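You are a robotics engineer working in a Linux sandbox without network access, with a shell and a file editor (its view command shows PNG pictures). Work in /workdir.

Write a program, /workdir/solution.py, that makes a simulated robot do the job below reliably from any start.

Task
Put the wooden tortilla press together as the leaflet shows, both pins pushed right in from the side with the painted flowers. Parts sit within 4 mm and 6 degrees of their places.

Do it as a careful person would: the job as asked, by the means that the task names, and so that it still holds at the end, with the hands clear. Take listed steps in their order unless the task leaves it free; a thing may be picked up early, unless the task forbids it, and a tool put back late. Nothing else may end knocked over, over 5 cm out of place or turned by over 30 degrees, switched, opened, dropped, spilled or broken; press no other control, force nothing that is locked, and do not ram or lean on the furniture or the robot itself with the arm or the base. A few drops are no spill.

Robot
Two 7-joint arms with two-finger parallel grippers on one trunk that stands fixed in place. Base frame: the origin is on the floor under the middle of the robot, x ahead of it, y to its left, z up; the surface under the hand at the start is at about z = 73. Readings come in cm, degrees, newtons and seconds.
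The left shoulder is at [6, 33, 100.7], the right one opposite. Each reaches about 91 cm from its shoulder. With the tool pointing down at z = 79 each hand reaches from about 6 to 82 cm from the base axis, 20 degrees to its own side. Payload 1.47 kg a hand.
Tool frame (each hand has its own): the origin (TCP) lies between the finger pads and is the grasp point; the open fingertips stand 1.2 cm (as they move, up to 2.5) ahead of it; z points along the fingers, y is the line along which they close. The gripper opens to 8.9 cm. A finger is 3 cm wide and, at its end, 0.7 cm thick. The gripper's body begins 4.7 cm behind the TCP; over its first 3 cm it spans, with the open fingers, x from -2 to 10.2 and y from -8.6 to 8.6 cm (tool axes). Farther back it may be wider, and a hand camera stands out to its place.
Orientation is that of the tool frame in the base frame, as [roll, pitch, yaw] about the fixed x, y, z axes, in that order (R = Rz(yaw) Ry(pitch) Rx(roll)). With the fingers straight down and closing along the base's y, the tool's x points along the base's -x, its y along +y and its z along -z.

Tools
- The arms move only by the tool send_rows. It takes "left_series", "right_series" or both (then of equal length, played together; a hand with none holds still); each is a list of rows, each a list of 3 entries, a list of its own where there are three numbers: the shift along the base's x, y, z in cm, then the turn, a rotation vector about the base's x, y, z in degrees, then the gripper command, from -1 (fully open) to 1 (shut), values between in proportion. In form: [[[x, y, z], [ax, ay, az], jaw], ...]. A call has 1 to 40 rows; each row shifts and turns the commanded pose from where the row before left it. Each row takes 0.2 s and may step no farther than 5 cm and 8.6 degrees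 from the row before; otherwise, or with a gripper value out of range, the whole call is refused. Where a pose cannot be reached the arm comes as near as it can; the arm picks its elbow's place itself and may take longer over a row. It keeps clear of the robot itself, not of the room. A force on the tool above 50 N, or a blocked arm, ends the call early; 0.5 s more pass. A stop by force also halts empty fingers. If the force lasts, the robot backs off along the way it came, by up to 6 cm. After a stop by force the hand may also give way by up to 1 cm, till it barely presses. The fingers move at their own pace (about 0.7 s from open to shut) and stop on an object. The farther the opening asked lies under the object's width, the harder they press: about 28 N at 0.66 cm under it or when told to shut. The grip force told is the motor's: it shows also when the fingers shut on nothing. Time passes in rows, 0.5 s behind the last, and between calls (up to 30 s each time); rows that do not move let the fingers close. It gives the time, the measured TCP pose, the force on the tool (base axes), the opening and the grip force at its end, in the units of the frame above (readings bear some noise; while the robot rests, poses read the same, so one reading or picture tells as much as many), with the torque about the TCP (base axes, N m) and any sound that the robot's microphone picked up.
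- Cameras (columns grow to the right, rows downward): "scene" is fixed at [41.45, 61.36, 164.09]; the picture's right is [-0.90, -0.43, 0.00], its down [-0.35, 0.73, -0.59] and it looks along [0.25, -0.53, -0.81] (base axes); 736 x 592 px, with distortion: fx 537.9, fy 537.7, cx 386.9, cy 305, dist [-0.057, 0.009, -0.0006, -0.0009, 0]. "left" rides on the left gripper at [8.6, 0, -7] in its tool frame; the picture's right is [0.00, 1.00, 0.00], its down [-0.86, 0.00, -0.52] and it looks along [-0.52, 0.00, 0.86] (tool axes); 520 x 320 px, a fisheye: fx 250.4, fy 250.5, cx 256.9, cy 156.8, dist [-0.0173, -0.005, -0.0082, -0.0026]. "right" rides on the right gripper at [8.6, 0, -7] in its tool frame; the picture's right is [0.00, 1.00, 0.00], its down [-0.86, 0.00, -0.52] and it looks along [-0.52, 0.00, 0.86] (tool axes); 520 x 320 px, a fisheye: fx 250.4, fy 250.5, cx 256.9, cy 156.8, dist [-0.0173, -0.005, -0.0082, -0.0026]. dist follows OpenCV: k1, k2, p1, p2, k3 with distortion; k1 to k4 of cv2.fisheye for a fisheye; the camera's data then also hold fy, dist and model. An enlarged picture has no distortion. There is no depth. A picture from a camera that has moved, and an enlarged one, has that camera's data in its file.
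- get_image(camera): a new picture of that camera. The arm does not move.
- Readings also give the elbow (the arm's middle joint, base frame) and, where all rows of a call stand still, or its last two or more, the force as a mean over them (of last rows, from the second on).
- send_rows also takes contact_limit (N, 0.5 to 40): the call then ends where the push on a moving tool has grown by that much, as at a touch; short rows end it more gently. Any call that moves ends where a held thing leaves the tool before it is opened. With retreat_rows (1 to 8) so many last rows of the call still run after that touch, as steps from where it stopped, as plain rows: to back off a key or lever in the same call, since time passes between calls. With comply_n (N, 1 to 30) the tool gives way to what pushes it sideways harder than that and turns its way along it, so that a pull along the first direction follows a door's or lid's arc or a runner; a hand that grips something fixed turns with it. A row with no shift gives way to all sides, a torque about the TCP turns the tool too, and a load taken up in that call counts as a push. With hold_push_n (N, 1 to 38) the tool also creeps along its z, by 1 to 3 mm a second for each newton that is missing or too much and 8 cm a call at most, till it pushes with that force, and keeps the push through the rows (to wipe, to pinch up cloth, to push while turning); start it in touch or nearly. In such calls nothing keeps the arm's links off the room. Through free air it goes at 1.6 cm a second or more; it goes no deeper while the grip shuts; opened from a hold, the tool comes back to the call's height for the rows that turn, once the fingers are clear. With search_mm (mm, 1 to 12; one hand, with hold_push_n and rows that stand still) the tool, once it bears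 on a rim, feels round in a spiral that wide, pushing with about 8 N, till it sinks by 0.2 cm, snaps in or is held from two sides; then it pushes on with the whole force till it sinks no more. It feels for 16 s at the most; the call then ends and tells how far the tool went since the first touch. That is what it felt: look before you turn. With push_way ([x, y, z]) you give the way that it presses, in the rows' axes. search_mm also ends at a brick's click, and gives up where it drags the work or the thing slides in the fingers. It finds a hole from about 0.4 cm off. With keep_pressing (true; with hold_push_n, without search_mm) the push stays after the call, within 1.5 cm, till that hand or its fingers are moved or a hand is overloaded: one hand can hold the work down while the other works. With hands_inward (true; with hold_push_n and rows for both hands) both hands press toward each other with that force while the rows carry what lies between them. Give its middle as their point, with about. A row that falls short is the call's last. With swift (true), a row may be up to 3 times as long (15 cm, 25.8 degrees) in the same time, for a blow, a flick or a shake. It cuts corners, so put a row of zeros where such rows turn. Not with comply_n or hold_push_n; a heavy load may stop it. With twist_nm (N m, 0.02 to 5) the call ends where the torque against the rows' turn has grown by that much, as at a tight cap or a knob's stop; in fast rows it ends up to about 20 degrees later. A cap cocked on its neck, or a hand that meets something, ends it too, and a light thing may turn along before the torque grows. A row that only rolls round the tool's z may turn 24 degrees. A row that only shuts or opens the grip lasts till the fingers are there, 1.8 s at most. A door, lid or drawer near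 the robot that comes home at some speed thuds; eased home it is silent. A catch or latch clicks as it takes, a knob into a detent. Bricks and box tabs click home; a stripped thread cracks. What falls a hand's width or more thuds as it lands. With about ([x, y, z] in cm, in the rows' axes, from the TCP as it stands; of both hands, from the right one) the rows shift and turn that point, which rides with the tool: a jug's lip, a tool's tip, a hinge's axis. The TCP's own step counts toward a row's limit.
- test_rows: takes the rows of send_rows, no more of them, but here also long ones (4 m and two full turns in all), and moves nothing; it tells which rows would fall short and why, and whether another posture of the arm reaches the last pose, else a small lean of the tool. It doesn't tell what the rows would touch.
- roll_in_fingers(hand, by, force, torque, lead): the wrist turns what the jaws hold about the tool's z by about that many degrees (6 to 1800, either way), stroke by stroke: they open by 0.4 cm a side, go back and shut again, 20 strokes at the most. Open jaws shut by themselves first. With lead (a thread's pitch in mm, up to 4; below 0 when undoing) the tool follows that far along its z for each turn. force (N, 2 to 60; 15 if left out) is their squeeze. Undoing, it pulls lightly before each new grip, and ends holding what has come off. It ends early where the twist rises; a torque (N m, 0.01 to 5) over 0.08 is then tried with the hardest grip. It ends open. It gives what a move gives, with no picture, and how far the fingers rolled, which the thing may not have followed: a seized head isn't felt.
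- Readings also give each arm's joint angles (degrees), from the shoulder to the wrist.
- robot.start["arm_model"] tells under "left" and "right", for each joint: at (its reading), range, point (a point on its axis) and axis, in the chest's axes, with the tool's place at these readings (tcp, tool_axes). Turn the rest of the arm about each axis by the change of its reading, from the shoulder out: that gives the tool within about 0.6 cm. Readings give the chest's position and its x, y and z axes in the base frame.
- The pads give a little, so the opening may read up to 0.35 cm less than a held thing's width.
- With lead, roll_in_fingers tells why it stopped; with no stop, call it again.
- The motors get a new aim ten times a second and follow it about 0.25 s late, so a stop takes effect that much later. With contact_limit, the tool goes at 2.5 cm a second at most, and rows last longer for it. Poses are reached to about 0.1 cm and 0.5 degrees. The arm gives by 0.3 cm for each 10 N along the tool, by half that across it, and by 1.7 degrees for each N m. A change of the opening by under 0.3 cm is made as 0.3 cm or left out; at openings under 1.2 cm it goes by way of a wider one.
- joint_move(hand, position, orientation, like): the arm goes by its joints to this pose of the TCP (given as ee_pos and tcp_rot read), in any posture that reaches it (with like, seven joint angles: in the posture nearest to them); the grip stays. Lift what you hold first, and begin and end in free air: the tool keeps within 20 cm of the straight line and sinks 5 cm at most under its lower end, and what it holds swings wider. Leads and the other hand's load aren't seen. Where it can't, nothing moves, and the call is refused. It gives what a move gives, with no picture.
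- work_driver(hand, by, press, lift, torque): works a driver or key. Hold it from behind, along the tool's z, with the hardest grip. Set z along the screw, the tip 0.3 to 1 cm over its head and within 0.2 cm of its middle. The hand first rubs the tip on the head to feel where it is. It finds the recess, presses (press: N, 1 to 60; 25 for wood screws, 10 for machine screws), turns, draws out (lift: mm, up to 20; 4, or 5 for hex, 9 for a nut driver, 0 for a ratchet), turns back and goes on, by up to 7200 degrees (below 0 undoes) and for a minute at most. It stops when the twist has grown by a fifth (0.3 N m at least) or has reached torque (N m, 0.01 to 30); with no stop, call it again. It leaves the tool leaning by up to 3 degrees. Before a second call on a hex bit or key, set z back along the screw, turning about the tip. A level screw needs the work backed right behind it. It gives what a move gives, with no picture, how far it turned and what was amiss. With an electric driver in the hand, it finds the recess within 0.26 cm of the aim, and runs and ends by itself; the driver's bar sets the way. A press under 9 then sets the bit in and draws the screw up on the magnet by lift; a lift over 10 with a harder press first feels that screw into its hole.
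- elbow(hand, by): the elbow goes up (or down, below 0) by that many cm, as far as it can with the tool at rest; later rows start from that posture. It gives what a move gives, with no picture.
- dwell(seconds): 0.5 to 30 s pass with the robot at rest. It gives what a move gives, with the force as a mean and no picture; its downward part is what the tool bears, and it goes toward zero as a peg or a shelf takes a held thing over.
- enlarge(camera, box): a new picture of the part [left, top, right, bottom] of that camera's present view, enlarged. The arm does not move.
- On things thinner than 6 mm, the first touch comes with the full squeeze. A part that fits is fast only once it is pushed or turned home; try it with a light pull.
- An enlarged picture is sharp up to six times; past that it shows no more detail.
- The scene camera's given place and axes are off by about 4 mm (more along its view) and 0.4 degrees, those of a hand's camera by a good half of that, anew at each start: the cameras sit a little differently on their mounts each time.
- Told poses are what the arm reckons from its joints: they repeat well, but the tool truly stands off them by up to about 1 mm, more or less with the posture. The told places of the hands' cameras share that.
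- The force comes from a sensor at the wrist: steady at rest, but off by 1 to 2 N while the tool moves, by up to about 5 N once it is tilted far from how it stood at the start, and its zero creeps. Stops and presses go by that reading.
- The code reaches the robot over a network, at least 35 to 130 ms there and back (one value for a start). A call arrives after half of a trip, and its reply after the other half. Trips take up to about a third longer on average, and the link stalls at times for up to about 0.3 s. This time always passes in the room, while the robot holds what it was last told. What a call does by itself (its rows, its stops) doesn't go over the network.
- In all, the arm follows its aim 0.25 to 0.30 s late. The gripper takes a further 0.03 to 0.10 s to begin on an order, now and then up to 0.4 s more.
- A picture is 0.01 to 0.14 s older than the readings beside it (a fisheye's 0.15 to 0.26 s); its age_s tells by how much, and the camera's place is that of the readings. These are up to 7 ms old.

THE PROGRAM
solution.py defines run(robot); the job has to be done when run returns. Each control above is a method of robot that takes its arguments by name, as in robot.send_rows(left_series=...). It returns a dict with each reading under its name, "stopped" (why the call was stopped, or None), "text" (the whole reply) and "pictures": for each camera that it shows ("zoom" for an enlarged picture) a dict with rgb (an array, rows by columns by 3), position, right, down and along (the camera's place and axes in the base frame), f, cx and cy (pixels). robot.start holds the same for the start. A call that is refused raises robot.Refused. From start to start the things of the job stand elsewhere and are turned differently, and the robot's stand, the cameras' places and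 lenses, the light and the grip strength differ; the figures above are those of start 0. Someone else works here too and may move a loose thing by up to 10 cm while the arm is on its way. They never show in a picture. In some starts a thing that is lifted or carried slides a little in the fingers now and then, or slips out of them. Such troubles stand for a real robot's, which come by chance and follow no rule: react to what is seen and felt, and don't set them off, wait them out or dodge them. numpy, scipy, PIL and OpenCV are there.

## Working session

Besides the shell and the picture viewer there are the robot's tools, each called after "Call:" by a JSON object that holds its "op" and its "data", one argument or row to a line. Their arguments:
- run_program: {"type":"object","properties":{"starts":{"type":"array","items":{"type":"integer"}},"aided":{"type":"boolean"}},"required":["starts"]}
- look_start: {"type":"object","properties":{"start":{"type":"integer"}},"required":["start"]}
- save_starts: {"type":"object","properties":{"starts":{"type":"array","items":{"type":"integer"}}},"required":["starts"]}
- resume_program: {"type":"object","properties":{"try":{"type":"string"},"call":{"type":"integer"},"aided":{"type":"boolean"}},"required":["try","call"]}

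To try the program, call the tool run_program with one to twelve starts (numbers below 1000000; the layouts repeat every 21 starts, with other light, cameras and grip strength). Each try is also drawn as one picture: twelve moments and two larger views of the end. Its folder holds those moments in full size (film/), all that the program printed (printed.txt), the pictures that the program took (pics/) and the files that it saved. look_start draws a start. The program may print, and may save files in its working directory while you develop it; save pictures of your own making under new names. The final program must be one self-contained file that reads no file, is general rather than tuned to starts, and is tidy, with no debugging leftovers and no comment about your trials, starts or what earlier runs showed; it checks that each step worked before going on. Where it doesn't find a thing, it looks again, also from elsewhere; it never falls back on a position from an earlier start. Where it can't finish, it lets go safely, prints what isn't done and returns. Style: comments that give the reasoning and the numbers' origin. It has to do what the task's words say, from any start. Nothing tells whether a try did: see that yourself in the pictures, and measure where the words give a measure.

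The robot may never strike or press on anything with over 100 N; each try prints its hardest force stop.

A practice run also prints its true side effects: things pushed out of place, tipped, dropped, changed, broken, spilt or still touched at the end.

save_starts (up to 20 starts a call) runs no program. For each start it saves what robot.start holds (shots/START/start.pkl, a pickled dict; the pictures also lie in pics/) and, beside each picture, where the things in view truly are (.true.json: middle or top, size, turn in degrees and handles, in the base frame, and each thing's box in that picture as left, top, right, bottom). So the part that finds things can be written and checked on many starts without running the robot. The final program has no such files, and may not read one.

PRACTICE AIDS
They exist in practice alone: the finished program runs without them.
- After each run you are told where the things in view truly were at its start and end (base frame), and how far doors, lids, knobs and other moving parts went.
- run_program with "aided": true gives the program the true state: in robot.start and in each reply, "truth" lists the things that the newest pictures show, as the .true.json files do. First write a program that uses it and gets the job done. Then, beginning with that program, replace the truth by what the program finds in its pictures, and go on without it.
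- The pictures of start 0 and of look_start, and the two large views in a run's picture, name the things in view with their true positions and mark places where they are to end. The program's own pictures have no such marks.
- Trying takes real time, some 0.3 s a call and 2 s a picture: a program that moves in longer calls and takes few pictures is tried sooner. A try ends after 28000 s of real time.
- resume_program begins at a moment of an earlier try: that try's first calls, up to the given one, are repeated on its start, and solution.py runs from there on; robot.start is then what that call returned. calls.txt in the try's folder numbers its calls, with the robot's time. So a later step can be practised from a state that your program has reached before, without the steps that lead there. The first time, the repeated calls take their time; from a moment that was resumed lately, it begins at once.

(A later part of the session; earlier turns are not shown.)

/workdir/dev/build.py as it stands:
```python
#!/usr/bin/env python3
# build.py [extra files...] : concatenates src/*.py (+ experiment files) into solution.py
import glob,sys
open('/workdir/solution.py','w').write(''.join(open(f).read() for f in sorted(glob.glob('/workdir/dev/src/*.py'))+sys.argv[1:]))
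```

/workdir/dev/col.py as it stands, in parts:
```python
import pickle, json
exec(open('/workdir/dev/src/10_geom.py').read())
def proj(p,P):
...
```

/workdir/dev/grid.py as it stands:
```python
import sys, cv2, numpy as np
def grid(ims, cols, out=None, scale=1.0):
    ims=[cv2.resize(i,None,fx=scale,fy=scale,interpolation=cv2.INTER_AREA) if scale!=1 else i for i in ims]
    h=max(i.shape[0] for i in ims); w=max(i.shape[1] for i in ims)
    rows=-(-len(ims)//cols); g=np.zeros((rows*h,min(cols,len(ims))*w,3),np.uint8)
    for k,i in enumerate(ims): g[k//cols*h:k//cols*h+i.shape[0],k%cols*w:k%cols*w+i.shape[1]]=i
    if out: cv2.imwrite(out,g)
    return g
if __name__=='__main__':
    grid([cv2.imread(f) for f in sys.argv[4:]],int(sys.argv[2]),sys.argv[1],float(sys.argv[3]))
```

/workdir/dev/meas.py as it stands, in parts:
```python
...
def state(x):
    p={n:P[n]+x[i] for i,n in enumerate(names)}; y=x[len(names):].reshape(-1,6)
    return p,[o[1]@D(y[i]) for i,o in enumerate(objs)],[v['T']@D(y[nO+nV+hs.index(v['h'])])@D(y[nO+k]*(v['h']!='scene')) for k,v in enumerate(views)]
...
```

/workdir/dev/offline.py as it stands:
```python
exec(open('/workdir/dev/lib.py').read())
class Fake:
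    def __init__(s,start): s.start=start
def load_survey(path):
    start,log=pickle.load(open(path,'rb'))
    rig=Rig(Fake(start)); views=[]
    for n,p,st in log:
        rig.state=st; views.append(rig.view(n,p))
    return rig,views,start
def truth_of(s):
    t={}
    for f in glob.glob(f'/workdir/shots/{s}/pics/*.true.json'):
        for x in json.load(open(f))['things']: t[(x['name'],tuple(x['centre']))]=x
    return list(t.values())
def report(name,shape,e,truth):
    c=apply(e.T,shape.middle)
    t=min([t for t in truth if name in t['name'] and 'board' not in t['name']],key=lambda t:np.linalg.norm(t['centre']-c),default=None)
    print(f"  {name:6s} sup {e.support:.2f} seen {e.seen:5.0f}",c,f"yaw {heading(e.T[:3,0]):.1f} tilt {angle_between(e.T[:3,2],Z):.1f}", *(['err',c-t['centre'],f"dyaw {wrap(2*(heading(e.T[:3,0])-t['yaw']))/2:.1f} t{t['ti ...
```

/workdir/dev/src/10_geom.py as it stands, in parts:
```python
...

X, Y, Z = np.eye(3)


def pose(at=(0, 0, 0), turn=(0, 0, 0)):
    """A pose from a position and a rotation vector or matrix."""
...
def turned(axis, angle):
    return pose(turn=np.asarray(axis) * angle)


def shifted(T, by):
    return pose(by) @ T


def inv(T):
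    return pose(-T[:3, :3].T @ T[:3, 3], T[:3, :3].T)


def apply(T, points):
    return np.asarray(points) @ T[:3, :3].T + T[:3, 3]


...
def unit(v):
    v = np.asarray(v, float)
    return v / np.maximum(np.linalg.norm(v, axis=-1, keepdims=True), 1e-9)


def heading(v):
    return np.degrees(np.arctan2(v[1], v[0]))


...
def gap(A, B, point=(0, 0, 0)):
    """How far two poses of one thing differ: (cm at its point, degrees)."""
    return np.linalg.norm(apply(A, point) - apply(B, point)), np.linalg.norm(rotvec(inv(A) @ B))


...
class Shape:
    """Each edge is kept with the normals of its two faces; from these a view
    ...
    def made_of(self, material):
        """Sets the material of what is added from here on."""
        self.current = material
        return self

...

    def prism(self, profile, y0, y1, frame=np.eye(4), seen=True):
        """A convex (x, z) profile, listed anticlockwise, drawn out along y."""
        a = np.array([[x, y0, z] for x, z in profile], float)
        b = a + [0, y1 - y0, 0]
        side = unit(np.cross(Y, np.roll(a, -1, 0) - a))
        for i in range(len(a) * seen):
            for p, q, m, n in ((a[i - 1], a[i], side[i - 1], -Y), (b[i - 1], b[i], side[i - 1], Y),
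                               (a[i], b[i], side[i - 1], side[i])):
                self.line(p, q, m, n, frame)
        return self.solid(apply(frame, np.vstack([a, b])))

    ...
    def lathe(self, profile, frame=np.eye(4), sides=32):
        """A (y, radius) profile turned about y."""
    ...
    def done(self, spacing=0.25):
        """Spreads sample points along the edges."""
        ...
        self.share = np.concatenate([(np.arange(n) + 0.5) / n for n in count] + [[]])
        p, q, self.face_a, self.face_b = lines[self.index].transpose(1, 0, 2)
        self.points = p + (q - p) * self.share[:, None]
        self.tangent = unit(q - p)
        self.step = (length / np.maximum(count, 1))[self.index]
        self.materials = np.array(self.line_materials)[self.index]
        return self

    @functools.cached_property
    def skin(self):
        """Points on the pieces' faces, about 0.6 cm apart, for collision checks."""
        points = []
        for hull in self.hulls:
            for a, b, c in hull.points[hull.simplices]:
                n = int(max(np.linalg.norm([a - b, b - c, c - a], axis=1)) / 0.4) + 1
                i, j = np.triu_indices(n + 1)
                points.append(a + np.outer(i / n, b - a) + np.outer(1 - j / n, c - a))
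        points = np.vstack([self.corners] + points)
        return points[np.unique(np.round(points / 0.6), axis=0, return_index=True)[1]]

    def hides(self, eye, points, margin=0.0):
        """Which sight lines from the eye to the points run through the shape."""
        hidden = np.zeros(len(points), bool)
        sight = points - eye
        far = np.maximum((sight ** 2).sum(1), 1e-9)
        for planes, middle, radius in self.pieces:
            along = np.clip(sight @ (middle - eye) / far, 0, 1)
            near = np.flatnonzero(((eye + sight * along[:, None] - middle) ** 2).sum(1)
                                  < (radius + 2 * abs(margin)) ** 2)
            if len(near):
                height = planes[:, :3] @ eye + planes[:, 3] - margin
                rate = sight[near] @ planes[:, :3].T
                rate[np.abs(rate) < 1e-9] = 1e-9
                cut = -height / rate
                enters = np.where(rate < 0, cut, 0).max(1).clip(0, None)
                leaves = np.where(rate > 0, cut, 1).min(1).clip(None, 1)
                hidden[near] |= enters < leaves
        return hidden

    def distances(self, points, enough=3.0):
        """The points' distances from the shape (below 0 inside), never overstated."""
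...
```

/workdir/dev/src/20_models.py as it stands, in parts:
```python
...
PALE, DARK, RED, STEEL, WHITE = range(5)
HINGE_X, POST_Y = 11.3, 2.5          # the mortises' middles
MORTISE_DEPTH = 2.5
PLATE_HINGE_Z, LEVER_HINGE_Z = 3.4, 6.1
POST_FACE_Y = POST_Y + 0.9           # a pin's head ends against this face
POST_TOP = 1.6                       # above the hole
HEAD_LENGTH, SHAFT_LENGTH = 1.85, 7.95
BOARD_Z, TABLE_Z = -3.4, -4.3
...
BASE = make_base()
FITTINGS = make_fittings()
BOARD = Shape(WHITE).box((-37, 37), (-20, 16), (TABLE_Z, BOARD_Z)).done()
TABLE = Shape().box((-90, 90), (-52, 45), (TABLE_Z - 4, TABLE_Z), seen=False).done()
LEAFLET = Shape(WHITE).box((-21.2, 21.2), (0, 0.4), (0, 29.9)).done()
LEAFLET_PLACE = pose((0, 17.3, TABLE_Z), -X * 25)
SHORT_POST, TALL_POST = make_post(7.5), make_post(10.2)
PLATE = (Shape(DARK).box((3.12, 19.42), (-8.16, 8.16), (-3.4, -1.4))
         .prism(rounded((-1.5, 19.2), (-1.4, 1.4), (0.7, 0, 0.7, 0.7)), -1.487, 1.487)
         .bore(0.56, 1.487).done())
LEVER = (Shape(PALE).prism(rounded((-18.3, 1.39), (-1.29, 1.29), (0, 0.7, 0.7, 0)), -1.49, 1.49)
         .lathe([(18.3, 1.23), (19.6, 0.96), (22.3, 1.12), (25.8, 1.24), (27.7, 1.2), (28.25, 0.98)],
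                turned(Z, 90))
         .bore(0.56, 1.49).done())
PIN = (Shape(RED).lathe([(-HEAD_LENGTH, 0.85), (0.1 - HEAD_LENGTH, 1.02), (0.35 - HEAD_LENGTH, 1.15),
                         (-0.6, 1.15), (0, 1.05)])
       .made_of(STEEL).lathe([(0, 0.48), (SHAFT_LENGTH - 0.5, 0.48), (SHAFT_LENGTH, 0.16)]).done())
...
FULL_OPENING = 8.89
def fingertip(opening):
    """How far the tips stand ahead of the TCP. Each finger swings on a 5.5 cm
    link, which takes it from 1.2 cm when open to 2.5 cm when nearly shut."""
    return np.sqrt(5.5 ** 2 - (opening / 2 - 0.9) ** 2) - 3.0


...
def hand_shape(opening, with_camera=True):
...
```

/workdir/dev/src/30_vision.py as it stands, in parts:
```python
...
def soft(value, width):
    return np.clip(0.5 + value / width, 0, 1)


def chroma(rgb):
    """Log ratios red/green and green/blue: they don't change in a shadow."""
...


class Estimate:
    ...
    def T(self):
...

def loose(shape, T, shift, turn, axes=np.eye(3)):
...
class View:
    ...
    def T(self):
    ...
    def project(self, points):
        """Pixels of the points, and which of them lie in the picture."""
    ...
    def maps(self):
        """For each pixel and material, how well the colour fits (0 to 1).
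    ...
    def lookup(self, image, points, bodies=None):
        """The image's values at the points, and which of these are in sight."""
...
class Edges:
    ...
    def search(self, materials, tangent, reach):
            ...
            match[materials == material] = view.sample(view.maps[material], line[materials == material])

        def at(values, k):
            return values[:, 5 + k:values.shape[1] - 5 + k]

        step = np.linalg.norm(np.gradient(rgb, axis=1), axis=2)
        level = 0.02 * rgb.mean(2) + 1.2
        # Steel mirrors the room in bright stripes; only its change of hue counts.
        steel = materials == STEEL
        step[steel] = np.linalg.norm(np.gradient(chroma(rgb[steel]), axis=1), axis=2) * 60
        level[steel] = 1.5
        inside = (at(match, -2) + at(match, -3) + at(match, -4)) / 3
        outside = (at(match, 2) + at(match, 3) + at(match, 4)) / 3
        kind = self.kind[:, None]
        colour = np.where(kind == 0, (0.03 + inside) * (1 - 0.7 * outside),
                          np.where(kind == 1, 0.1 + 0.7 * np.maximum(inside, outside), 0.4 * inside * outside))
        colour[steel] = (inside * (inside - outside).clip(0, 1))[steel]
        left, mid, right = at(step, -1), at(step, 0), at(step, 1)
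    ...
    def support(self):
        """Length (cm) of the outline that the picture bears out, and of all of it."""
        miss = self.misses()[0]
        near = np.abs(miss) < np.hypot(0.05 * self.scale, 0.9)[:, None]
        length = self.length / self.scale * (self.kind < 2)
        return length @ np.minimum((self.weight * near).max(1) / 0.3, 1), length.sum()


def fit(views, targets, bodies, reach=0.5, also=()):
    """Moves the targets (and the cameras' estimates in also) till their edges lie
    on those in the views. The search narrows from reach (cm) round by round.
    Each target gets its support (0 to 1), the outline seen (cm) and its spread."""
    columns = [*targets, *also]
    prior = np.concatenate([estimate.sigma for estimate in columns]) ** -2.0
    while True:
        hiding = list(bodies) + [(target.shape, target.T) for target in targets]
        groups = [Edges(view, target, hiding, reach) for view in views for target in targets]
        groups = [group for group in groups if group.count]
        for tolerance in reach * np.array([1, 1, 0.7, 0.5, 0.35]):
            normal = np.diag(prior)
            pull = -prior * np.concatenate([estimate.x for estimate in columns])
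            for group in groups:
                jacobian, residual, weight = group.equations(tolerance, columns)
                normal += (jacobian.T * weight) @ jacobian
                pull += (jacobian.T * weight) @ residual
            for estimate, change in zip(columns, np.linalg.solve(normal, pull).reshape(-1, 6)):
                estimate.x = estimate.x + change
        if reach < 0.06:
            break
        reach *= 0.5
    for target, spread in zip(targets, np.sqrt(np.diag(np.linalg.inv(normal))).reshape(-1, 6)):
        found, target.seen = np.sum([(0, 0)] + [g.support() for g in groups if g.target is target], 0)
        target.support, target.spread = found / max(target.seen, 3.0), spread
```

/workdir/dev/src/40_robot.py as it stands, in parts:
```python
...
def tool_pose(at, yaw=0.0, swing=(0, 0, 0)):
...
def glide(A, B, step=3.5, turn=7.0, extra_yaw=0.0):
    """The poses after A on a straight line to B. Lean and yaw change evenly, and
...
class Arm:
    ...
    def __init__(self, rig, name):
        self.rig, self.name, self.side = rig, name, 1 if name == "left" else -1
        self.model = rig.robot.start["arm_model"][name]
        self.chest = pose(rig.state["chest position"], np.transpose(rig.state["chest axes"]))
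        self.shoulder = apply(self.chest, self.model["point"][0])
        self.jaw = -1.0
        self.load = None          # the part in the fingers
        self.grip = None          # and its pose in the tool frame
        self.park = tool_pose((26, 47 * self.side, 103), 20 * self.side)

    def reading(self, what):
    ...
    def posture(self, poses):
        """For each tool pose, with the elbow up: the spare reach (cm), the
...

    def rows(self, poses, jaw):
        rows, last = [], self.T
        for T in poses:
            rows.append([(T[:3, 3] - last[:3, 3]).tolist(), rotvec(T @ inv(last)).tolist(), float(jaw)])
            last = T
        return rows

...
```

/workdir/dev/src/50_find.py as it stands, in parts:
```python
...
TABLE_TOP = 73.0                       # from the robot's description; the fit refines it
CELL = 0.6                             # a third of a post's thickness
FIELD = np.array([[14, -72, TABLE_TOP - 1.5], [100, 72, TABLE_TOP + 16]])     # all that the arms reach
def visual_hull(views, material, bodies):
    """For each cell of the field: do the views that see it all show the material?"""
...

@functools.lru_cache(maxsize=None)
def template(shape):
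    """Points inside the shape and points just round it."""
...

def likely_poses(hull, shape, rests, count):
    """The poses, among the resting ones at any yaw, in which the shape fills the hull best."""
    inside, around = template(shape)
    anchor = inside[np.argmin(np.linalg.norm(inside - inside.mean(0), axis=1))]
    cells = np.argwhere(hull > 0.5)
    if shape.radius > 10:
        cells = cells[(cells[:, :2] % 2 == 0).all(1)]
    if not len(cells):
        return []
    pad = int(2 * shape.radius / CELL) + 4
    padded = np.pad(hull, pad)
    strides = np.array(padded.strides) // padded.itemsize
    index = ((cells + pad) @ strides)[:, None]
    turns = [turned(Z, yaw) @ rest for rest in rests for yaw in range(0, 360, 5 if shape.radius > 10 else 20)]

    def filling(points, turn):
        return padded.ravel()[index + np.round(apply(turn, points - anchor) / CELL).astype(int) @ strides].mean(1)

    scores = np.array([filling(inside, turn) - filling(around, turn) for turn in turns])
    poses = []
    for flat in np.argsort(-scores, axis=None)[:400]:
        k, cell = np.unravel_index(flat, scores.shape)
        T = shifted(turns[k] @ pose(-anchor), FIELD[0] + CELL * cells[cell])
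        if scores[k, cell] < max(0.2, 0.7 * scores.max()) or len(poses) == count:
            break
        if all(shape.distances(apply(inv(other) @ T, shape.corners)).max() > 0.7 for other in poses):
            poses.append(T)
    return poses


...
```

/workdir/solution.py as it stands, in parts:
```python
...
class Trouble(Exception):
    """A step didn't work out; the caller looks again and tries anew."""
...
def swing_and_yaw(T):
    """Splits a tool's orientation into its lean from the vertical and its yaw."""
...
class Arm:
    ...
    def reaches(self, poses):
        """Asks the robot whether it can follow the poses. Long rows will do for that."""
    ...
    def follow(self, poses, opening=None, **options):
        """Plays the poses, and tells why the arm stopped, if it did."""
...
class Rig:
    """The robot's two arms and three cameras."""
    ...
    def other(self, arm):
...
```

View /workdir/dev/g.png

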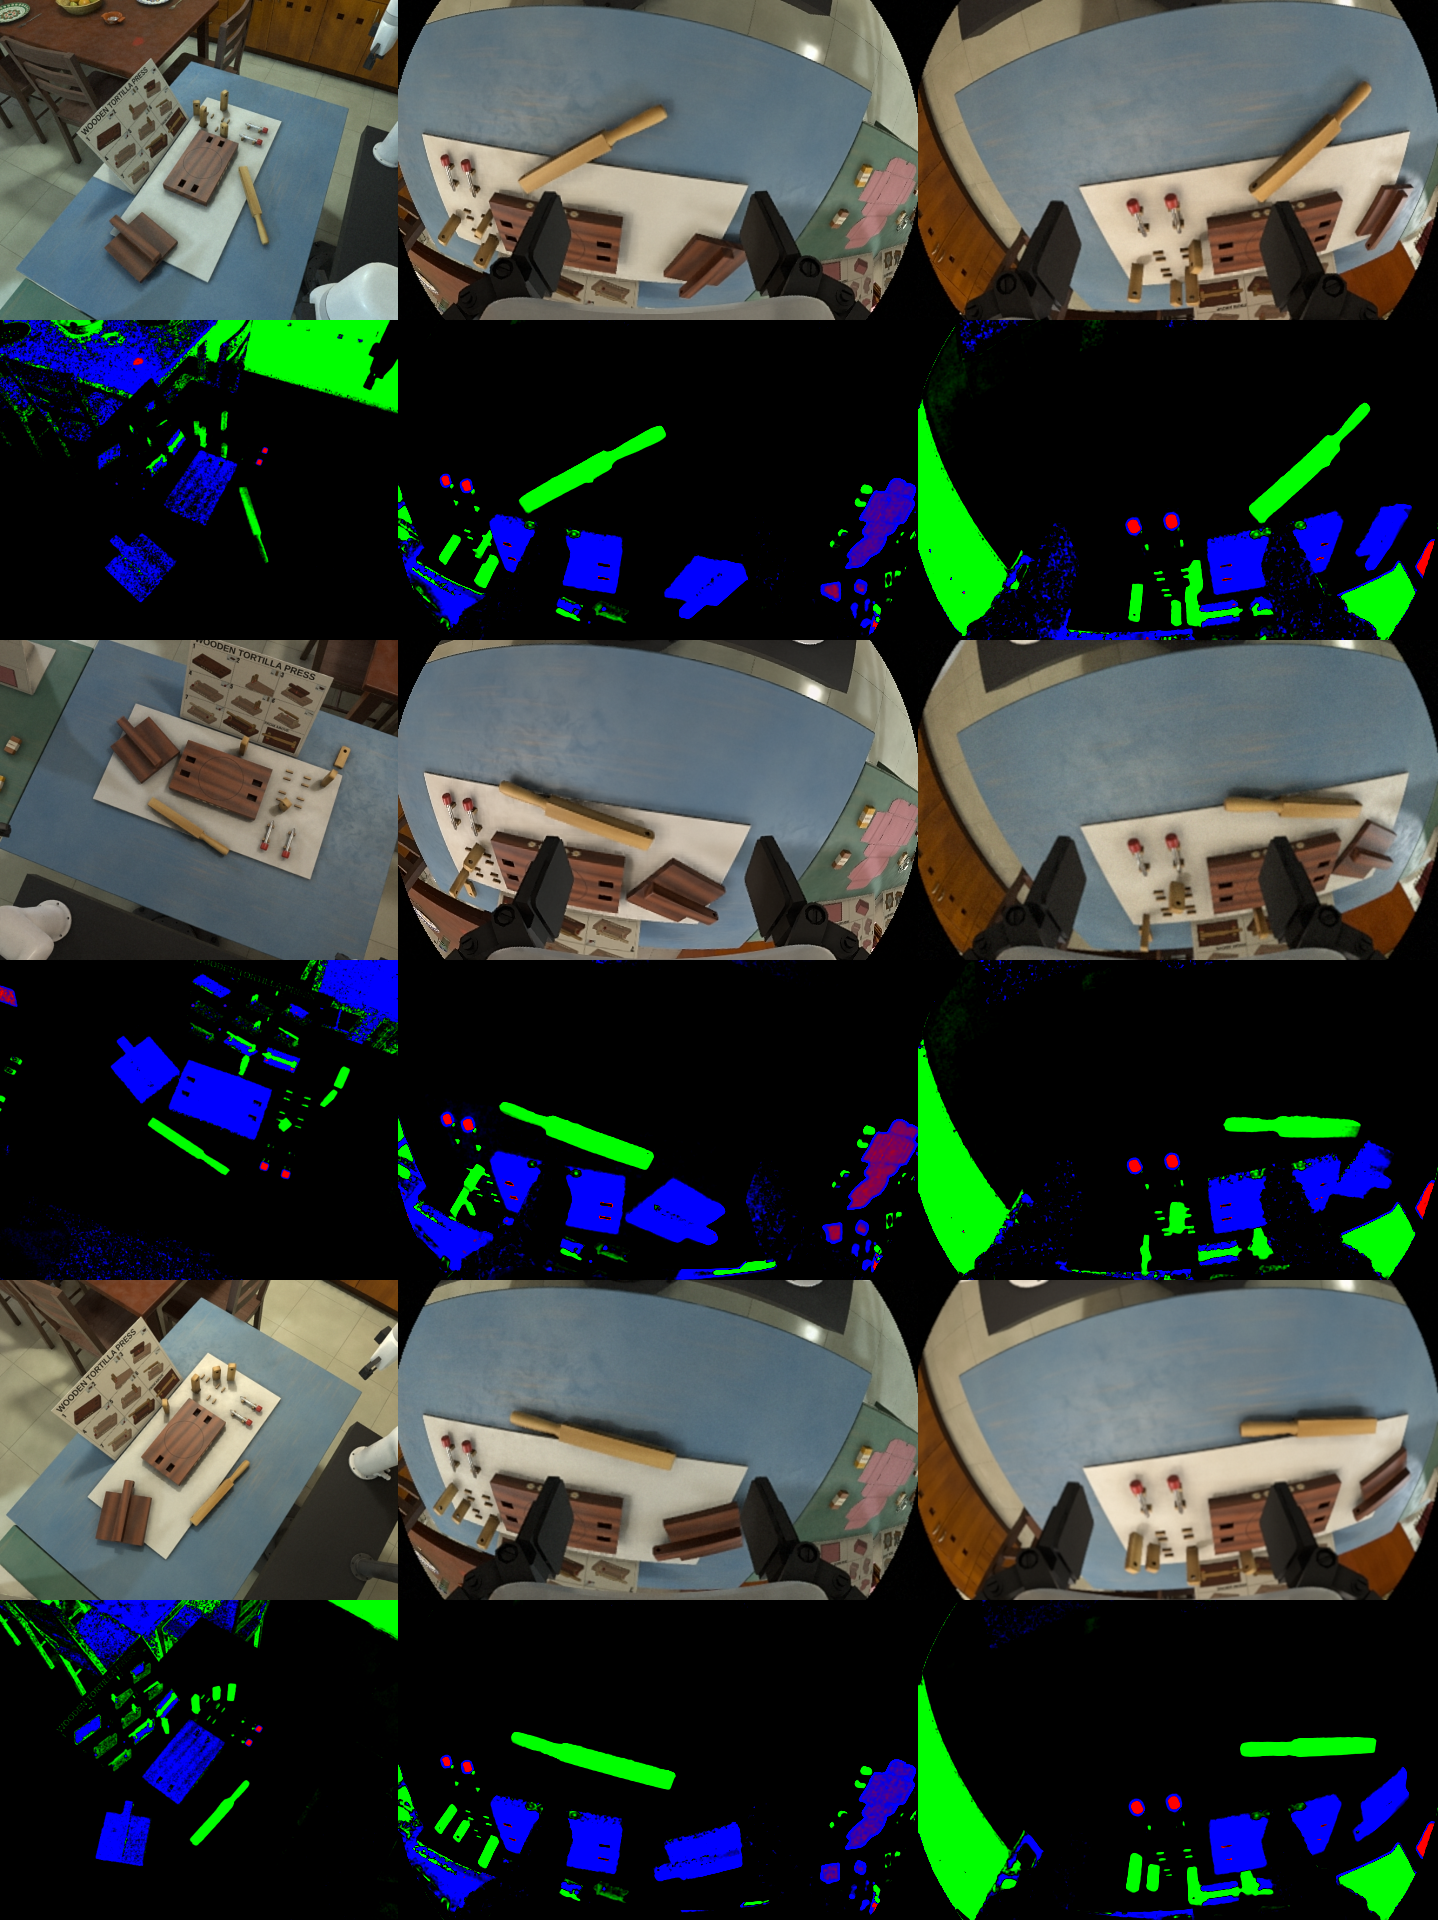

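```bash
cd /workdir/dev && cat > t4.py <<'E'
exec(open('/workdir/dev/offline.py').read())
ims=[]
for s in (0,4,17):
    rig,V,start=load_survey(f'/workdir/runs/005_start{s}/survey.pkl')
    c=np.mean([t['centre'] for t in truth_of(s) if 'pin' in t['name']],0)
    for v in (V[3],V[10],V[12],V[13]):
        u=v.project(c[None])[0][0]; r=int(9*v.f[0]/np.linalg.norm(c-v.T[:3,3]))
        g=v.image.mean(2); m=cv2.GaussianBlur(g,(0,0),1.5); sd=np.sqrt(np.maximum(cv2.GaussianBlur(g*g,(0,0),1.5)-m*m,0))/(m+10)
        gl=soft(sd-.05,.06)*v.maps[STEEL]
        cr=lambda a: cv2.resize(cv2.getRectSubPix(a,(2*r,2*r),tuple(map(float,u))),(240,240),interpolation=cv2.INTER_CUBIC)
        ims+= [cr(v.picture['rgb'][:,:,::-1].copy()),cr(np.dstack([(gl*255).astype(np.uint8)]*3))]
grid(ims,8,'g.png')
E
python3 t4.py; ls ../runs/004_start19/pics | head -80 | tr '\n' ' '
```

```text
000_left.json 000_left.png 000_right.json 000_right.png 000_scene.json 000_scene.png 004_left.json 004_left.png 005_zoom.json 005_zoom.png 007_left.json 007_left.png 008_zoom.json 008_zoom.png 009_zoom.json 009_zoom.png 013_left.json 013_left.png 014_zoom.json 014_zoom.png 017_left.json 017_left.png 018_zoom.json 018_zoom.png 020_left.json 020_left.png 021_zoom.json 021_zoom.png 024_left.json 024_left.png 025_zoom.json 025_zoom.png 027_left.json 027_left.png 028_zoom.json 028_zoom.png 032_right.json 032_right.png 033_zoom.json 033_zoom.png 036_right.json 036_right.png 037_zoom.json 037_zoom.png 039_right.json 039_right.png 040_zoom.json 040_zoom.png 044_right.json 044_right.png 045_zoom.json 045_zoom.png 047_right.json 047_right.png 048_zoom.json 048_zoom.png 052_right.json 052_right.png 053_zoom.json 053_zoom.png 055_right.json 055_right.png 056_zoom.json 056_zoom.png 059_right.json 059_right.png 060_zoom.json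 060_zoom.png 062_right.json 062_right.png 063_zoom.json 063_zoom.png 066_zoom.json 066_zoom.png 067_zoom.json 067_zoom.png 068_zoom.json 068_zoom.png 069_zoom.json 069_zoom.png 
```

View /workdir/dev/g.png

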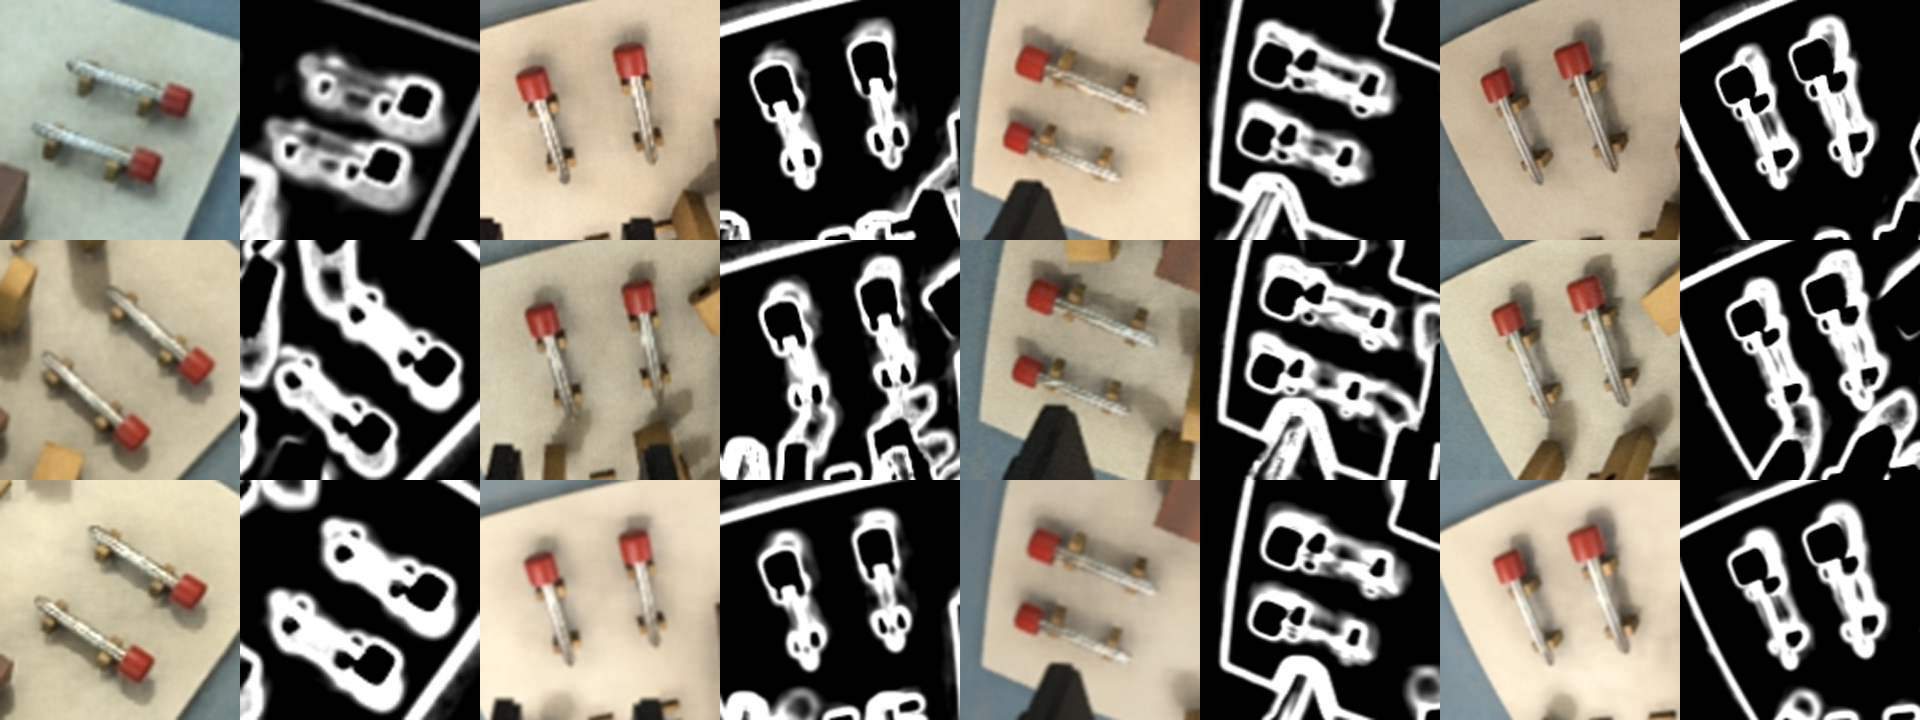

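```bash
cd /workdir/dev && python3 - <<'E'
p='src/40_robot.py'; s=open(p).read()
s=s.replace("self.park = tool_pose((26, 47 * self.side, 103), 20 * self.side)","self.park = tool_pose((27, 47 * self.side, 103), 90 * self.side)")
s=s.replace('''    def rows(self, poses, jaw):''','''    def pulled_in(self, T):
        """The pose, drawn towards the shoulder as far as the reach demands."""
        while self.posture([T])[0][0] < 1.5:
            T = shifted(T, unit(self.shoulder - T[:3, 3]) * [0.5, 0.5, 0])
        return T

    def sweep(self, stations):
        """Poses from here through the stations. Where the last joint would run into
        its stop, the leg after the first station turns the other way round."""
        def through(extra_yaw):
            legs = zip([self.T] + stations, stations)
            return [T for k, (A, B) in enumerate(legs) for T in glide(A, B, extra_yaw=extra_yaw * (k == 1))]

        rolls = np.r_[self.reading("joint angles")[6], self.posture(through(0))[2]]
        return through(-360 * self.side * np.round(np.unwrap(rolls, period=360)[-1] / 360))

    def raise_elbow(self):
        """An elbow that has swung aside stays there, and would cost reach later."""
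        hub = apply(self.T, -self.ALONG * Z) - self.shoulder
        if abs((self.reading("elbow") - self.shoulder) @ unit(np.cross(hub, Z))) > 12:
            self.rig.state = self.rig.robot.elbow(hand=self.name, by=25)

    def rows(self, poses, jaw):''')
open(p,'w').write(s)
E
cat > src/45_parts.py <<'E'


# --------------------------------------------------------------------------
# The parts: how they rest, how they can be held, and where they go
# --------------------------------------------------------------------------

SLACK = 1.3          # the fingers come in this much wider than the part


class Grasp:
    """The tool's pose in a part's frame. The fingers close along an axis, their tips
    at a point; they lean about that axis, with the camera low at angles over 0.
    Fitting is the extra cost of putting the part into the press held like this."""

    def __init__(self, tips, closing, angle, width, cost, fitting):
        T = pose(tips, np.c_[np.cross(closing, -Z), closing, -Z]) @ turned(Y, -angle)
        self.T = T @ pose(-fingertip(width) * Z)
        self.width, self.cost, self.fitting = width, cost, fitting


def flat_grasps(shape, point, closing, width, angles, fitting):
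    """Grasps on two parallel faces. They cost more the less of the pads bears."""
    pad = np.array([(x, 0, fingertip(width) - z) for x in np.arange(-1.4, 1.5, 0.2) for z in np.arange(0.1, 3.7, 0.2)])
    for side, angle, depth in itertools.product((1, -1), angles, (1.3, 0.9, 0.5, 0.1, -0.3, -0.7)):
        grasp = Grasp(point, side * closing, angle, width, 0, fitting(side, angle))
        grasp.T = grasp.T @ pose(depth * Z)
        area = 0.04 * (shape.distances(apply(grasp.T, pad)) < 0).sum()
        grasp.cost = 0.3 * max(8 - area, 0)
        if area > 1.8:
            yield grasp


def post_grasps(shape):
    # With the camera a little low it has the best view of the foot and the mortise.
    def fitting(side, angle):
        return abs(angle - 10) / 60 if -30 <= angle <= 40 else np.inf

    upright = range(-50, 51, 10)
    lying = [sign * angle for sign in (1, -1) for angle in (60, 75, 90, 105, 120, 130)]
    for closing, width in ((Y, 1.8), (X, 3.0)):
        yield from flat_grasps(shape, (0, 0, 0), closing, width, upright, fitting)
        yield from flat_grasps(shape, shape.middle, closing, width, lying, lambda side, angle: np.inf)


def bar_grasps(shape, x):
    # The camera is to ride over the hinge, where it sees the bar's end and both posts.
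    def fitting(side, angle):
        return abs(angle) / 60 if side * x > 0 else np.inf

    return flat_grasps(shape, (x, 0, 0), Y, 3.0, range(-30, 31, 10), fitting)


def pin_grasps():
    # The 3 cm pads end 3 mm short of the head's face, which has to meet the post,
    # and 3.5 mm above the board. The camera must be able to see the tip.
    for side, lean in itertools.product((1, -1), range(-20, 31, 10)):
        tips = (0, -0.3 - 1.5 * np.cos(np.radians(lean)), 1.5 * np.sin(np.radians(abs(lean))) - 1.3)
        fitting = abs(lean - 20) / 40 if side < 0 and lean >= 10 else np.inf
        yield Grasp(tips, side * X, -side * lean, 2.3, 0, fitting)


class Kind:
    """Rests are the ways a part can lie on a flat top, the usual one first.
    Twins are the turns that make no difference to it."""

    def __init__(self, name, shape, rests, twins, grasps):
        self.name, self.shape, self.rests, self.twins, self.grasps = name, shape, rests, twins, list(grasps)


SAME = np.eye(4)
SHORT, TALL = (Kind(name, shape, [SAME, turned(X, 90), turned(Y, 90)], [SAME, turned(Z, 180)], post_grasps(shape))
               for name, shape in (("short post", SHORT_POST), ("tall post", TALL_POST)))
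# The plate is held 2 cm off its middle of mass, the light lever 6 cm, towards their hinges.
PLATE_KIND = Kind("plate", PLATE, [SAME], [SAME], bar_grasps(PLATE, 8.5))
LEVER_KIND = Kind("lever", LEVER, [SAME], [SAME], bar_grasps(LEVER, -6.5))
PIN_KIND = Kind("pin", PIN, [turned(X, -4.5)], [turned(Y, roll) for roll in (0, 12, -12, 24, -24)], pin_grasps())


class Part:
    def __init__(self, kind):
        self.kind, self.shape = kind, kind.shape
        self.T = None            # where it was last seen; None while it's lost
        self.step = None         # the step that has put it into the press


class Step:
    """A part goes to its place along a way, the last stroke (cm) of it in a close fit."""

    def __init__(self, text, kind, x, y, stroke, way=-Z):
        self.text, self.kind, self.stroke, self.way = text, kind, stroke, way
        self.goal = pose((x, y, PLATE_HINGE_Z if x < 0 else LEVER_HINGE_Z))


# The leaflet's order. Of two posts the far one goes first, so as not to be in the other's way.
STEPS = [Step("far short post", SHORT, -HINGE_X, POST_Y, MORTISE_DEPTH),
         Step("near short post", SHORT, -HINGE_X, -POST_Y, MORTISE_DEPTH),
         Step("plate", PLATE_KIND, -HINGE_X, 0, POST_TOP + 1.4),
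         Step("plate's pin", PIN_KIND, -HINGE_X, -POST_FACE_Y, SHAFT_LENGTH, Y),
         Step("far tall post", TALL, HINGE_X, POST_Y, MORTISE_DEPTH),
         Step("near tall post", TALL, HINGE_X, -POST_Y, MORTISE_DEPTH),
         Step("lever", LEVER_KIND, HINGE_X, 0, POST_TOP + 1.3),
         Step("lever's pin", PIN_KIND, HINGE_X, -POST_FACE_Y, SHAFT_LENGTH, Y)]
E
python3 - <<'E'
exec(open('/workdir/dev/lib.py').read())
for k in (SHORT,TALL,PLATE_KIND,LEVER_KIND,PIN_KIND):
    print(k.name,len(k.grasps),sum(np.isfinite(g.fitting) for g in k.grasps))
for g in PIN_KIND.grasps: print(g.T[:3,3],'x',g.T[:3,0],'z',g.T[:3,2],g.fitting)
for k in (PLATE_KIND,LEVER_KIND):
  for g in k.grasps[18:24]: print(g.T[:3,3],'x',g.T[:3,0],'z',g.T[:3,2],g.cost,g.fitting)
print(len(hand_shape(3.1).skin),len(PLATE.skin),len(LEVER.skin))
E
```

```text
short post 502 176
tall post 502 176
plate 82 41
lever 82 41
pin 12 3
[ 0.   -0.86  1.56] x [ 0.    0.94 -0.34] z [ 0.   -0.34 -0.94] inf
[ 0.   -1.34  1.42] x [ 0.    0.98 -0.17] z [ 0.   -0.17 -0.98] inf
[ 0.   -1.8   1.19] x [0. 1. 0.] z [ 0.  0. -1.] inf
[ 0.   -2.21  1.42] x [0.   0.98 0.17] z [ 0.    0.17 -0.98] inf
[ 0.   -2.56  1.56] x [0.   0.94 0.34] z [ 0.    0.34 -0.94] inf
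[ 0.   -2.85  1.61] x [0.   0.87 0.5 ] z [ 0.    0.5  -0.87] inf
[ 0.   -0.86  1.56] x [ 0.   -0.94  0.34] z [ 0.   -0.34 -0.94] inf
[ 0.   -1.34  1.42] x [ 0.   -0.98  0.17] z [ 0.   -0.17 -0.98] inf
[ 0.   -1.8   1.19] x [ 0. -1.  0.] z [ 0.  0. -1.] inf
[ 0.   -2.21  1.42] x [ 0.   -0.98 -0.17] z [ 0.    0.17 -0.98] 0.25
[ 0.   -2.56  1.56] x [ 0.   -0.94 -0.34] z [ 0.    0.34 -0.94] 0.0
[ 0.   -2.85  1.61] x [ 0.   -0.87 -0.5 ] z [ 0.    0.5  -0.87] 0.25
[8.5  0.   1.17] x [-1.  0.  0.] z [ 0.  0. -1.] 0.06000000000000005 0.0
[8.5  0.   1.57] x [-1.  0.  0.] z [ 0.  0. -1.] 0.4199999999999998 0.0
[8.5  0.   1.97] x [-1.  0.  0.] z [ 0.  0. -1.] 0.7799999999999999 0.0
[8.5  0.   2.37] x [-1.  0.  0.] z [ 0.  0. -1.] 1.14 0.0
[8.5  0.   2.77] x [-1.  0.  0.] z [ 0.  0. -1.] 1.5 0.0
[8.3  0.   1.15] x [-0.98  0.   -0.17] z [ 0.17  0.   -0.98] 0.0 0.16666666666666666
[-6.5   0.    1.17] x [-1.  0.  0.] z [ 0.  0. -1.] 0.06000000000000005 inf
[-6.5   0.    1.57] x [-1.  0.  0.] z [ 0.  0. -1.] 0.4199999999999998 inf
[-6.5   0.    1.97] x [-1.  0.  0.] z [ 0.  0. -1.] 0.7799999999999999 inf
[-6.5   0.    2.37] x [-1.  0.  0.] z [ 0.  0. -1.] 1.14 inf
[-6.5   0.    2.77] x [-1.  0.  0.] z [ 0.  0. -1.] 1.5 inf
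[-6.7   0.    1.15] x [-0.98  0.   -0.17] z [ 0.17  0.   -0.98] 0.09600000000000009 inf
4385 2395 815
```

```bash
cd /workdir/dev && python3 - <<'E'
p='src/50_find.py'; s=open(p).read()
a=s.index('def likely_poses'); 
s=s[:a]+'''def likely_poses(hull, shape, rest, twins, count):
    """The poses, resting that way at any yaw, in which the shape fills the hull best."""
    inside, around = template(shape)
    anchor = inside[np.argmin(np.linalg.norm(inside - inside.mean(0), axis=1))]
    big = shape.radius > 10
    cells = np.argwhere(hull > 0.5)
    cells = cells[(cells[:, :2] % (1 + big) == 0).all(1)]
    if not len(cells):
        return []
    pad = int(2 * shape.radius / CELL) + 4
    padded = np.pad(hull, pad)
    strides = np.array(padded.strides) // padded.itemsize
    index = ((cells + pad) @ strides)[:, None]
    turns = [turned(Z, yaw) @ rest for yaw in range(0, 360, 5 if big else 15)]

    def filling(points, turn):
        return padded.ravel()[index + np.round(apply(turn, points - anchor) / CELL).astype(int) @ strides].mean(1)

    scores = np.array([filling(inside, turn) - filling(around, turn) for turn in turns])
    found = []
    for flat in np.argsort(-scores, axis=None)[:300]:
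        k, cell = np.unravel_index(flat, scores.shape)
        T = shifted(turns[k] @ pose(-anchor), FIELD[0] + CELL * cells[cell])
        if scores[k, cell] < 0.15 or len(found) == count:
            break
        if all(cm > 1.5 or degrees > 25 for _, other in found for twin in twins
               for cm, degrees in [gap(T, other @ twin, shape.middle)]):
            found.append((scores[k, cell], T))
    return found


def pin_poses(views, hull, bodies):
    """A pin's head is a red blob, and its shaft a bright grey ridge that runs out from it."""
    ridges = [view.maps[STEEL] * soft(cv2.morphologyEx(grey, cv2.MORPH_TOPHAT, np.ones((9, 9))) / grey - 0.12, 0.2)
              for view in views for grey in [view.image.mean(2) + 10]]
    found = []
    for _, head in likely_poses(hull, PIN_HEAD, SAME, [turned(Z, yaw) for yaw in range(0, 360, 30)], 2):
        # It lies level on its rests, and on a flat top with its tip down.
        poses = [pose(apply(head, PIN_HEAD.middle), Z * yaw) @ turned(X, pitch) @ pose(-PIN_HEAD.middle)
                 for yaw in range(0, 360, 3) for pitch in (0, -4.5)]
        points = np.vstack([apply(T, np.outer(np.linspace(1, 7, 12), Y)) for T in poses])
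        values, seen = np.moveaxis([view.lookup(ridge, points, bodies) for view, ridge in zip(views, ridges)], 1, 0)
        scores = ((values * seen).sum(0) / (seen.sum(0) + 1)).reshape(len(poses), -1).mean(1)
        found.append((scores.max(), poses[scores.argmax()]))
    return found


def best_fit(views, shape, scored_poses, bodies, reach=0.6):
    """Fits the shape from the better of the poses, and gives the result that agrees best."""
    best = max([score for score, _ in scored_poses], default=0)
    estimates = [loose(shape, T, 0.6, (4, 4, 12)) for score, T in scored_poses if score > 0.7 * best]
    for estimate in estimates:
        fit(views, [estimate], bodies, reach)
    return max(estimates, key=lambda estimate: estimate.support, default=None)


def learn_white(views, points, bodies, share):
    """Sets each camera's white from that share of the points which is brightest."""
    for camera in {view.camera for view in views}:
        rgb = np.vstack([values[seen] for values, seen in
                         (view.lookup(view.image, points, bodies) for view in views if view.camera is camera)])
        if len(rgb) > 100:
            camera.white = np.median(chroma(rgb[rgb.min(1) >= np.quantile(rgb.min(1), 1 - share)]), 0)
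'''
t=s[s.index('@functools.lru_cache(maxsize=None)\ndef template'):s.index('def likely_poses')]
s=s.replace(t,'')
s=s.replace("inside, around = template(shape)","inside, around = shape.template")
open(p,'w').write(s)

p='src/10_geom.py'; s=open(p).read()
s=s.replace('''    def hides(self''','''    @functools.cached_property
    def template(self):
        """Points inside the shape, and points just round it."""
        points = np.random.default_rng(0).uniform(self.corners.min(0) - 1.5, self.corners.max(0) + 1.5, (6000, 3))
        distance = self.distances(points)
        return points[distance < -0.3][:150], points[(distance > 0.5) & (distance < 1.4)][:200]

    def hides(self''')
s=s.replace("X, Y, Z = np.eye(3)\n","X, Y, Z = np.eye(3)\nSAME = np.eye(4)\n")
s=s.replace("frame=np.eye(4)","frame=SAME")
open(p,'w').write(s)
p='src/45_parts.py'; s=open(p).read()
s=s.replace("SAME = np.eye(4)\n","")
open(p,'w').write(s)

p='src/20_models.py'; s=open(p).read()
a=s.index("PIN = (Shape(RED)"); b=s.index("\n\n\n# ---",a)
s=s[:a]+'''HEAD_PROFILE = [(-HEAD_LENGTH, 0.85), (0.1 - HEAD_LENGTH, 1.02), (0.35 - HEAD_LENGTH, 1.15), (-0.6, 1.15), (0, 1.05)]
PIN_HEAD = Shape(RED).lathe(HEAD_PROFILE).done()
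PIN = (Shape(RED).lathe(HEAD_PROFILE)
       .made_of(STEEL).lathe([(0, 0.48), (SHAFT_LENGTH - 0.5, 0.48), (SHAFT_LENGTH, 0.16)]).done())'''+s[b:]
open(p,'w').write(s)

p='src/30_vision.py'; s=open(p).read()
s=s.replace('''        length = self.length / self.scale * (self.kind < 2)
''','''        length = self.length / self.scale * (self.kind < 2) * ~self.steel
''')
s=s.replace('''        steel = materials == STEEL
''','''        steel = self.steel = materials == STEEL
''')
s=s.replace('''def fit(views, targets''','''def colour_share(views, shape, T, bodies):
    """The share of the shape, as far as it's in sight, that shows its colour."""
    points = apply(T, (PIN_HEAD if shape is PIN else shape).template[0])
    values, seen = np.moveaxis([view.lookup(view.maps[shape.material], points, bodies) for view in views], 1, 0)
    return ((values * seen).sum() + 1) / (seen.sum() + 1)


def fit(views, targets''')
s=s.replace('''        target.support, target.spread = found / max(target.seen, 3.0), spread
''','''        others = [body for body in hiding if body[0] is not target.shape or gap(body[1], target.T)[0] > 0.5]
        target.support = found / max(target.seen, 3.0) * colour_share(views, target.shape, target.T, others)
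        target.spread = spread
''')
open(p,'w').write(s)
E
cat > src/60_bench.py <<'E'


# --------------------------------------------------------------------------
# What is known of the bench, and the ways across it
# --------------------------------------------------------------------------

# Tool places and yaws for the left hand, mirrored for the right: over the near
# table, over the board's front, outwards from the middle, and back from the far
# side. They are 12 cm and more above the tallest part.
SURVEY = [((38, 22, 100), 15), ((52, 15, 97), 20), ((61, 7, 96), 85), ((65, 24, 96), 180), ((42, 10, 98), 225)]
SEEN_WELL = 0.45          # true fits have 0.6 to 0.9 of support, false ones up to 0.3


class Bench:
    def __init__(self, rig):
        self.rig = rig
        self.site = None          # the base's frame with y away from the robot,
        self.press = None         # and with y away from the flowers
        self.parts = [Part(step.kind) for step in STEPS]
        self.surveys = 0

    def floors(self):
        return [(TABLE, self.site), (BOARD, self.site), (BASE, self.press)]

    def things(self, *without):
        """All that stands on the table and the board."""
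        if self.site is None:
            return []
        for arm in self.rig.arms:
            if arm.load:
                arm.load.T = arm.T @ arm.grip
        return ([(FITTINGS, self.site), (LEAFLET, self.site @ LEAFLET_PLACE)]
                + [(part.shape, part.T) for part in self.parts if part.T is not None and part not in without])

    def screens(self, *without):
        """All that can hide something from a camera."""
        return [(BASE, self.press)] + self.things(*without)

    def loose_parts(self):
        return [part for part in self.parts if part.step is None and part.T is not None]

    # ---- moving about

    def travel(self, arm, goal, opening=None):
        """Up, across and down, as low as is safe, so that nothing could fall far."""
        for poses in self.routes(arm, goal):
            if arm.reaches(poses):
                stopped = arm.follow(poses + [goal] * 2, opening)
                if stopped:
                    raise Trouble(f"the {arm.name} arm stopped on its way: {stopped}")
                arm.raise_elbow()
                if gap(arm.T, goal)[0] > 1:
                    raise Trouble(f"the {arm.name} arm fell short")
                return
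        raise Trouble(f"the {arm.name} arm finds no way")

    def routes(self, arm, goal):
        start = arm.T
        bodies = self.floors() + self.things(arm.load) if self.site is not None else []
        moving = [(hand_shape(round(arm.opening, 1)), SAME)] + ([(arm.load.shape, arm.grip)] if arm.load else [])

        def room(T):
            return min([2.0] + [d for shape, held in moving for d in clearances(shape, T @ held, bodies)])

        enough = min(room(start), room(goal)) - 0.1
        awkward = []
        for height in np.arange(max(start[2, 3], goal[2, 3]), 112, 3.0):
            up, over = (arm.pulled_in(shifted(T, (height - T[2, 3]) * Z)) for T in (start, goal))
            direct = arm.sweep([up, over, goal])
            middle = direct[len(direct) // 2]
            upright = arm.pulled_in(tool_pose([*middle[:2, 3], height], swing_and_yaw(middle)[1]))
            for poses in (direct, arm.sweep([up, upright, over, goal])):
                if all(room(T) >= enough for T in poses):
                    if (arm.posture(poses)[1] > 12).all():
                        yield poses
                    else:
                        awkward.append(poses)
        yield from awkward

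    def park(self, arm):
        if gap(arm.T, arm.park)[0] > 2:
            self.travel(arm, arm.park)

    # ---- looking

    def survey(self):
        """Looks at the whole bench with all cameras, each time from other places."""
        aside = np.random.default_rng(self.surveys).uniform(-1, 1, 4) * [4, 7, 2, 10] * (self.surveys > 0)
        self.surveys += 1
        views = []
        for arm in self.rig.arms:
            self.park(self.rig.other(arm))
            for (x, y, z), yaw in SURVEY:
                T = tool_pose(aside[:3] + (x, y * arm.side, z), (yaw + abs(aside[3])) * arm.side)
                self.travel(arm, arm.pulled_in(T), FULL_OPENING)
                views.append(self.rig.look(arm.name))
        self.park(arm)
        self.understand(views + [self.rig.look("scene")])

    def understand(self, views):
        first = self.site is None
        if first:
            self.find_base(views)
        self.confirm(views)
        hulls = {}
        # Big parts first, as they hide the small ones.
        for part in sorted(self.parts, key=lambda part: -part.shape.radius):
            if part.T is None:
                material = part.shape.material
                if material not in hulls:
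                    hulls[material] = visual_hull(views, material, self.screens())
                self.find(part, views, hulls[material])
        if first:
            self.calibrate(views, 0.25)

    def find_base(self, views):
        # The board is the brightest thing in front of the robot.
        learn_white(views, np.array([(x, y, TABLE_TOP) for x in range(40, 86) for y in range(-40, 41)]), [], 0.2)
        base = best_fit(views, BASE, likely_poses(visual_hull(views, DARK, []), BASE, SAME, [SAME, turned(Z, 180)], 4),
                        [], 1.0)
        if base is None or base.support < 0.3:
            raise Trouble("the base isn't to be seen")
        self.site = self.press = pose(base.T[:3, 3], Z * (heading(base.T[:3, 0]) + 180 * (base.T[0, 1] < 0)))
        board = [(x, y, BOARD_Z) for x in range(-34, 35) for y in range(-18, 15)]
        learn_white(views, apply(self.site, board), self.screens(), 0.5)
        self.calibrate(views, 0.8)

    def calibrate(self, views, reach):
        """Fits the cameras' mounts together with everything that has been found."""
        base, board = (loose(shape, self.site, (0.5, 0.5, 0.3), (0.05, 0.05, 1)) for shape in (BASE, BOARD))
        parts = {part: loose(part.shape, part.T, 0.3, 2) for part in self.loose_parts()}
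        fit(views, [base, board, *parts.values()], self.things(*parts), reach,
            [camera.mount for camera in self.rig.cameras.values()])
        self.site = self.press = base.T
        for part, estimate in parts.items():
            part.T = estimate.T

    def find(self, part, views, hull):
        kind = part.kind
        if kind is PIN_KIND:
            poses = pin_poses(views, hull, self.screens())
        else:
            poses = [(score * (1 if rest is kind.rests[0] else 0.9), T) for rest in kind.rests
                     for score, T in likely_poses(hull, part.shape, rest, kind.twins, 4)]
        estimate = best_fit(views, part.shape, poses, self.screens())
        if estimate and estimate.support > SEEN_WELL:
            part.T = estimate.T
            cells = np.argwhere(hull > 0)
            taken = part.shape.distances(apply(inv(part.T), FIELD[0] + CELL * cells)) < 0.7
            hull[tuple(cells[taken].T)] = 0
        part.estimate = estimate

    def confirm(self, views):
        """Forgets the loose parts that are in sight but no longer where they were."""
        for part in self.loose_parts():
            estimate = loose(part.shape, part.T, 0.15, 1.5)
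            fit(views, [estimate], self.screens(part), 0.25)
            part.estimate = estimate
            if estimate.seen > 2 * part.shape.radius and estimate.support < 0.3:
                part.T = None


def clearances(shape, T, bodies):
    """The shape's distance from each of the bodies, as far as it's under 2.5 cm."""
    middle = apply(T, shape.middle)
    return [body.distances(apply(inv(U) @ T, shape.skin), 2.5).min()
            if body.distances(apply(inv(U), [middle]), shape.radius + 3)[0] < shape.radius + 2.5 else 2.5
            for body, U in bodies]
E
cat > x_survey.py <<'E'

import pickle, time
def run(robot):
    np.set_printoptions(precision=2,suppress=True,linewidth=170)
    rig=Rig(robot); log=[]
    look=rig.look
    def snap(n):
        v=look(n); log.append((n,v.picture,{k:v for k,v in rig.state.items() if k!='pictures'})); return v
    rig.look=snap
    bench=Bench(rig)
    tr=bench.travel; out=[]
    def travel(arm,T,o=None):
        tr(arm,T,o); out.append(f"{arm.name} {arm.reading('joint angles')} {np.ravel(arm.posture([T]))} {rig.state['time']}")
    bench.travel=travel
    bench.understand=lambda views: None
    try: bench.survey()
    except Trouble as t: print('TROUBLE',t)
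    open('moves.txt','w').write('\n'.join(out))
    pickle.dump((robot.start,log),open('survey.pkl','wb'))
E
python3 build.py x_survey.py && python3 -c "exec(open('/workdir/solution.py').read())"
```

```text
(no output)
```

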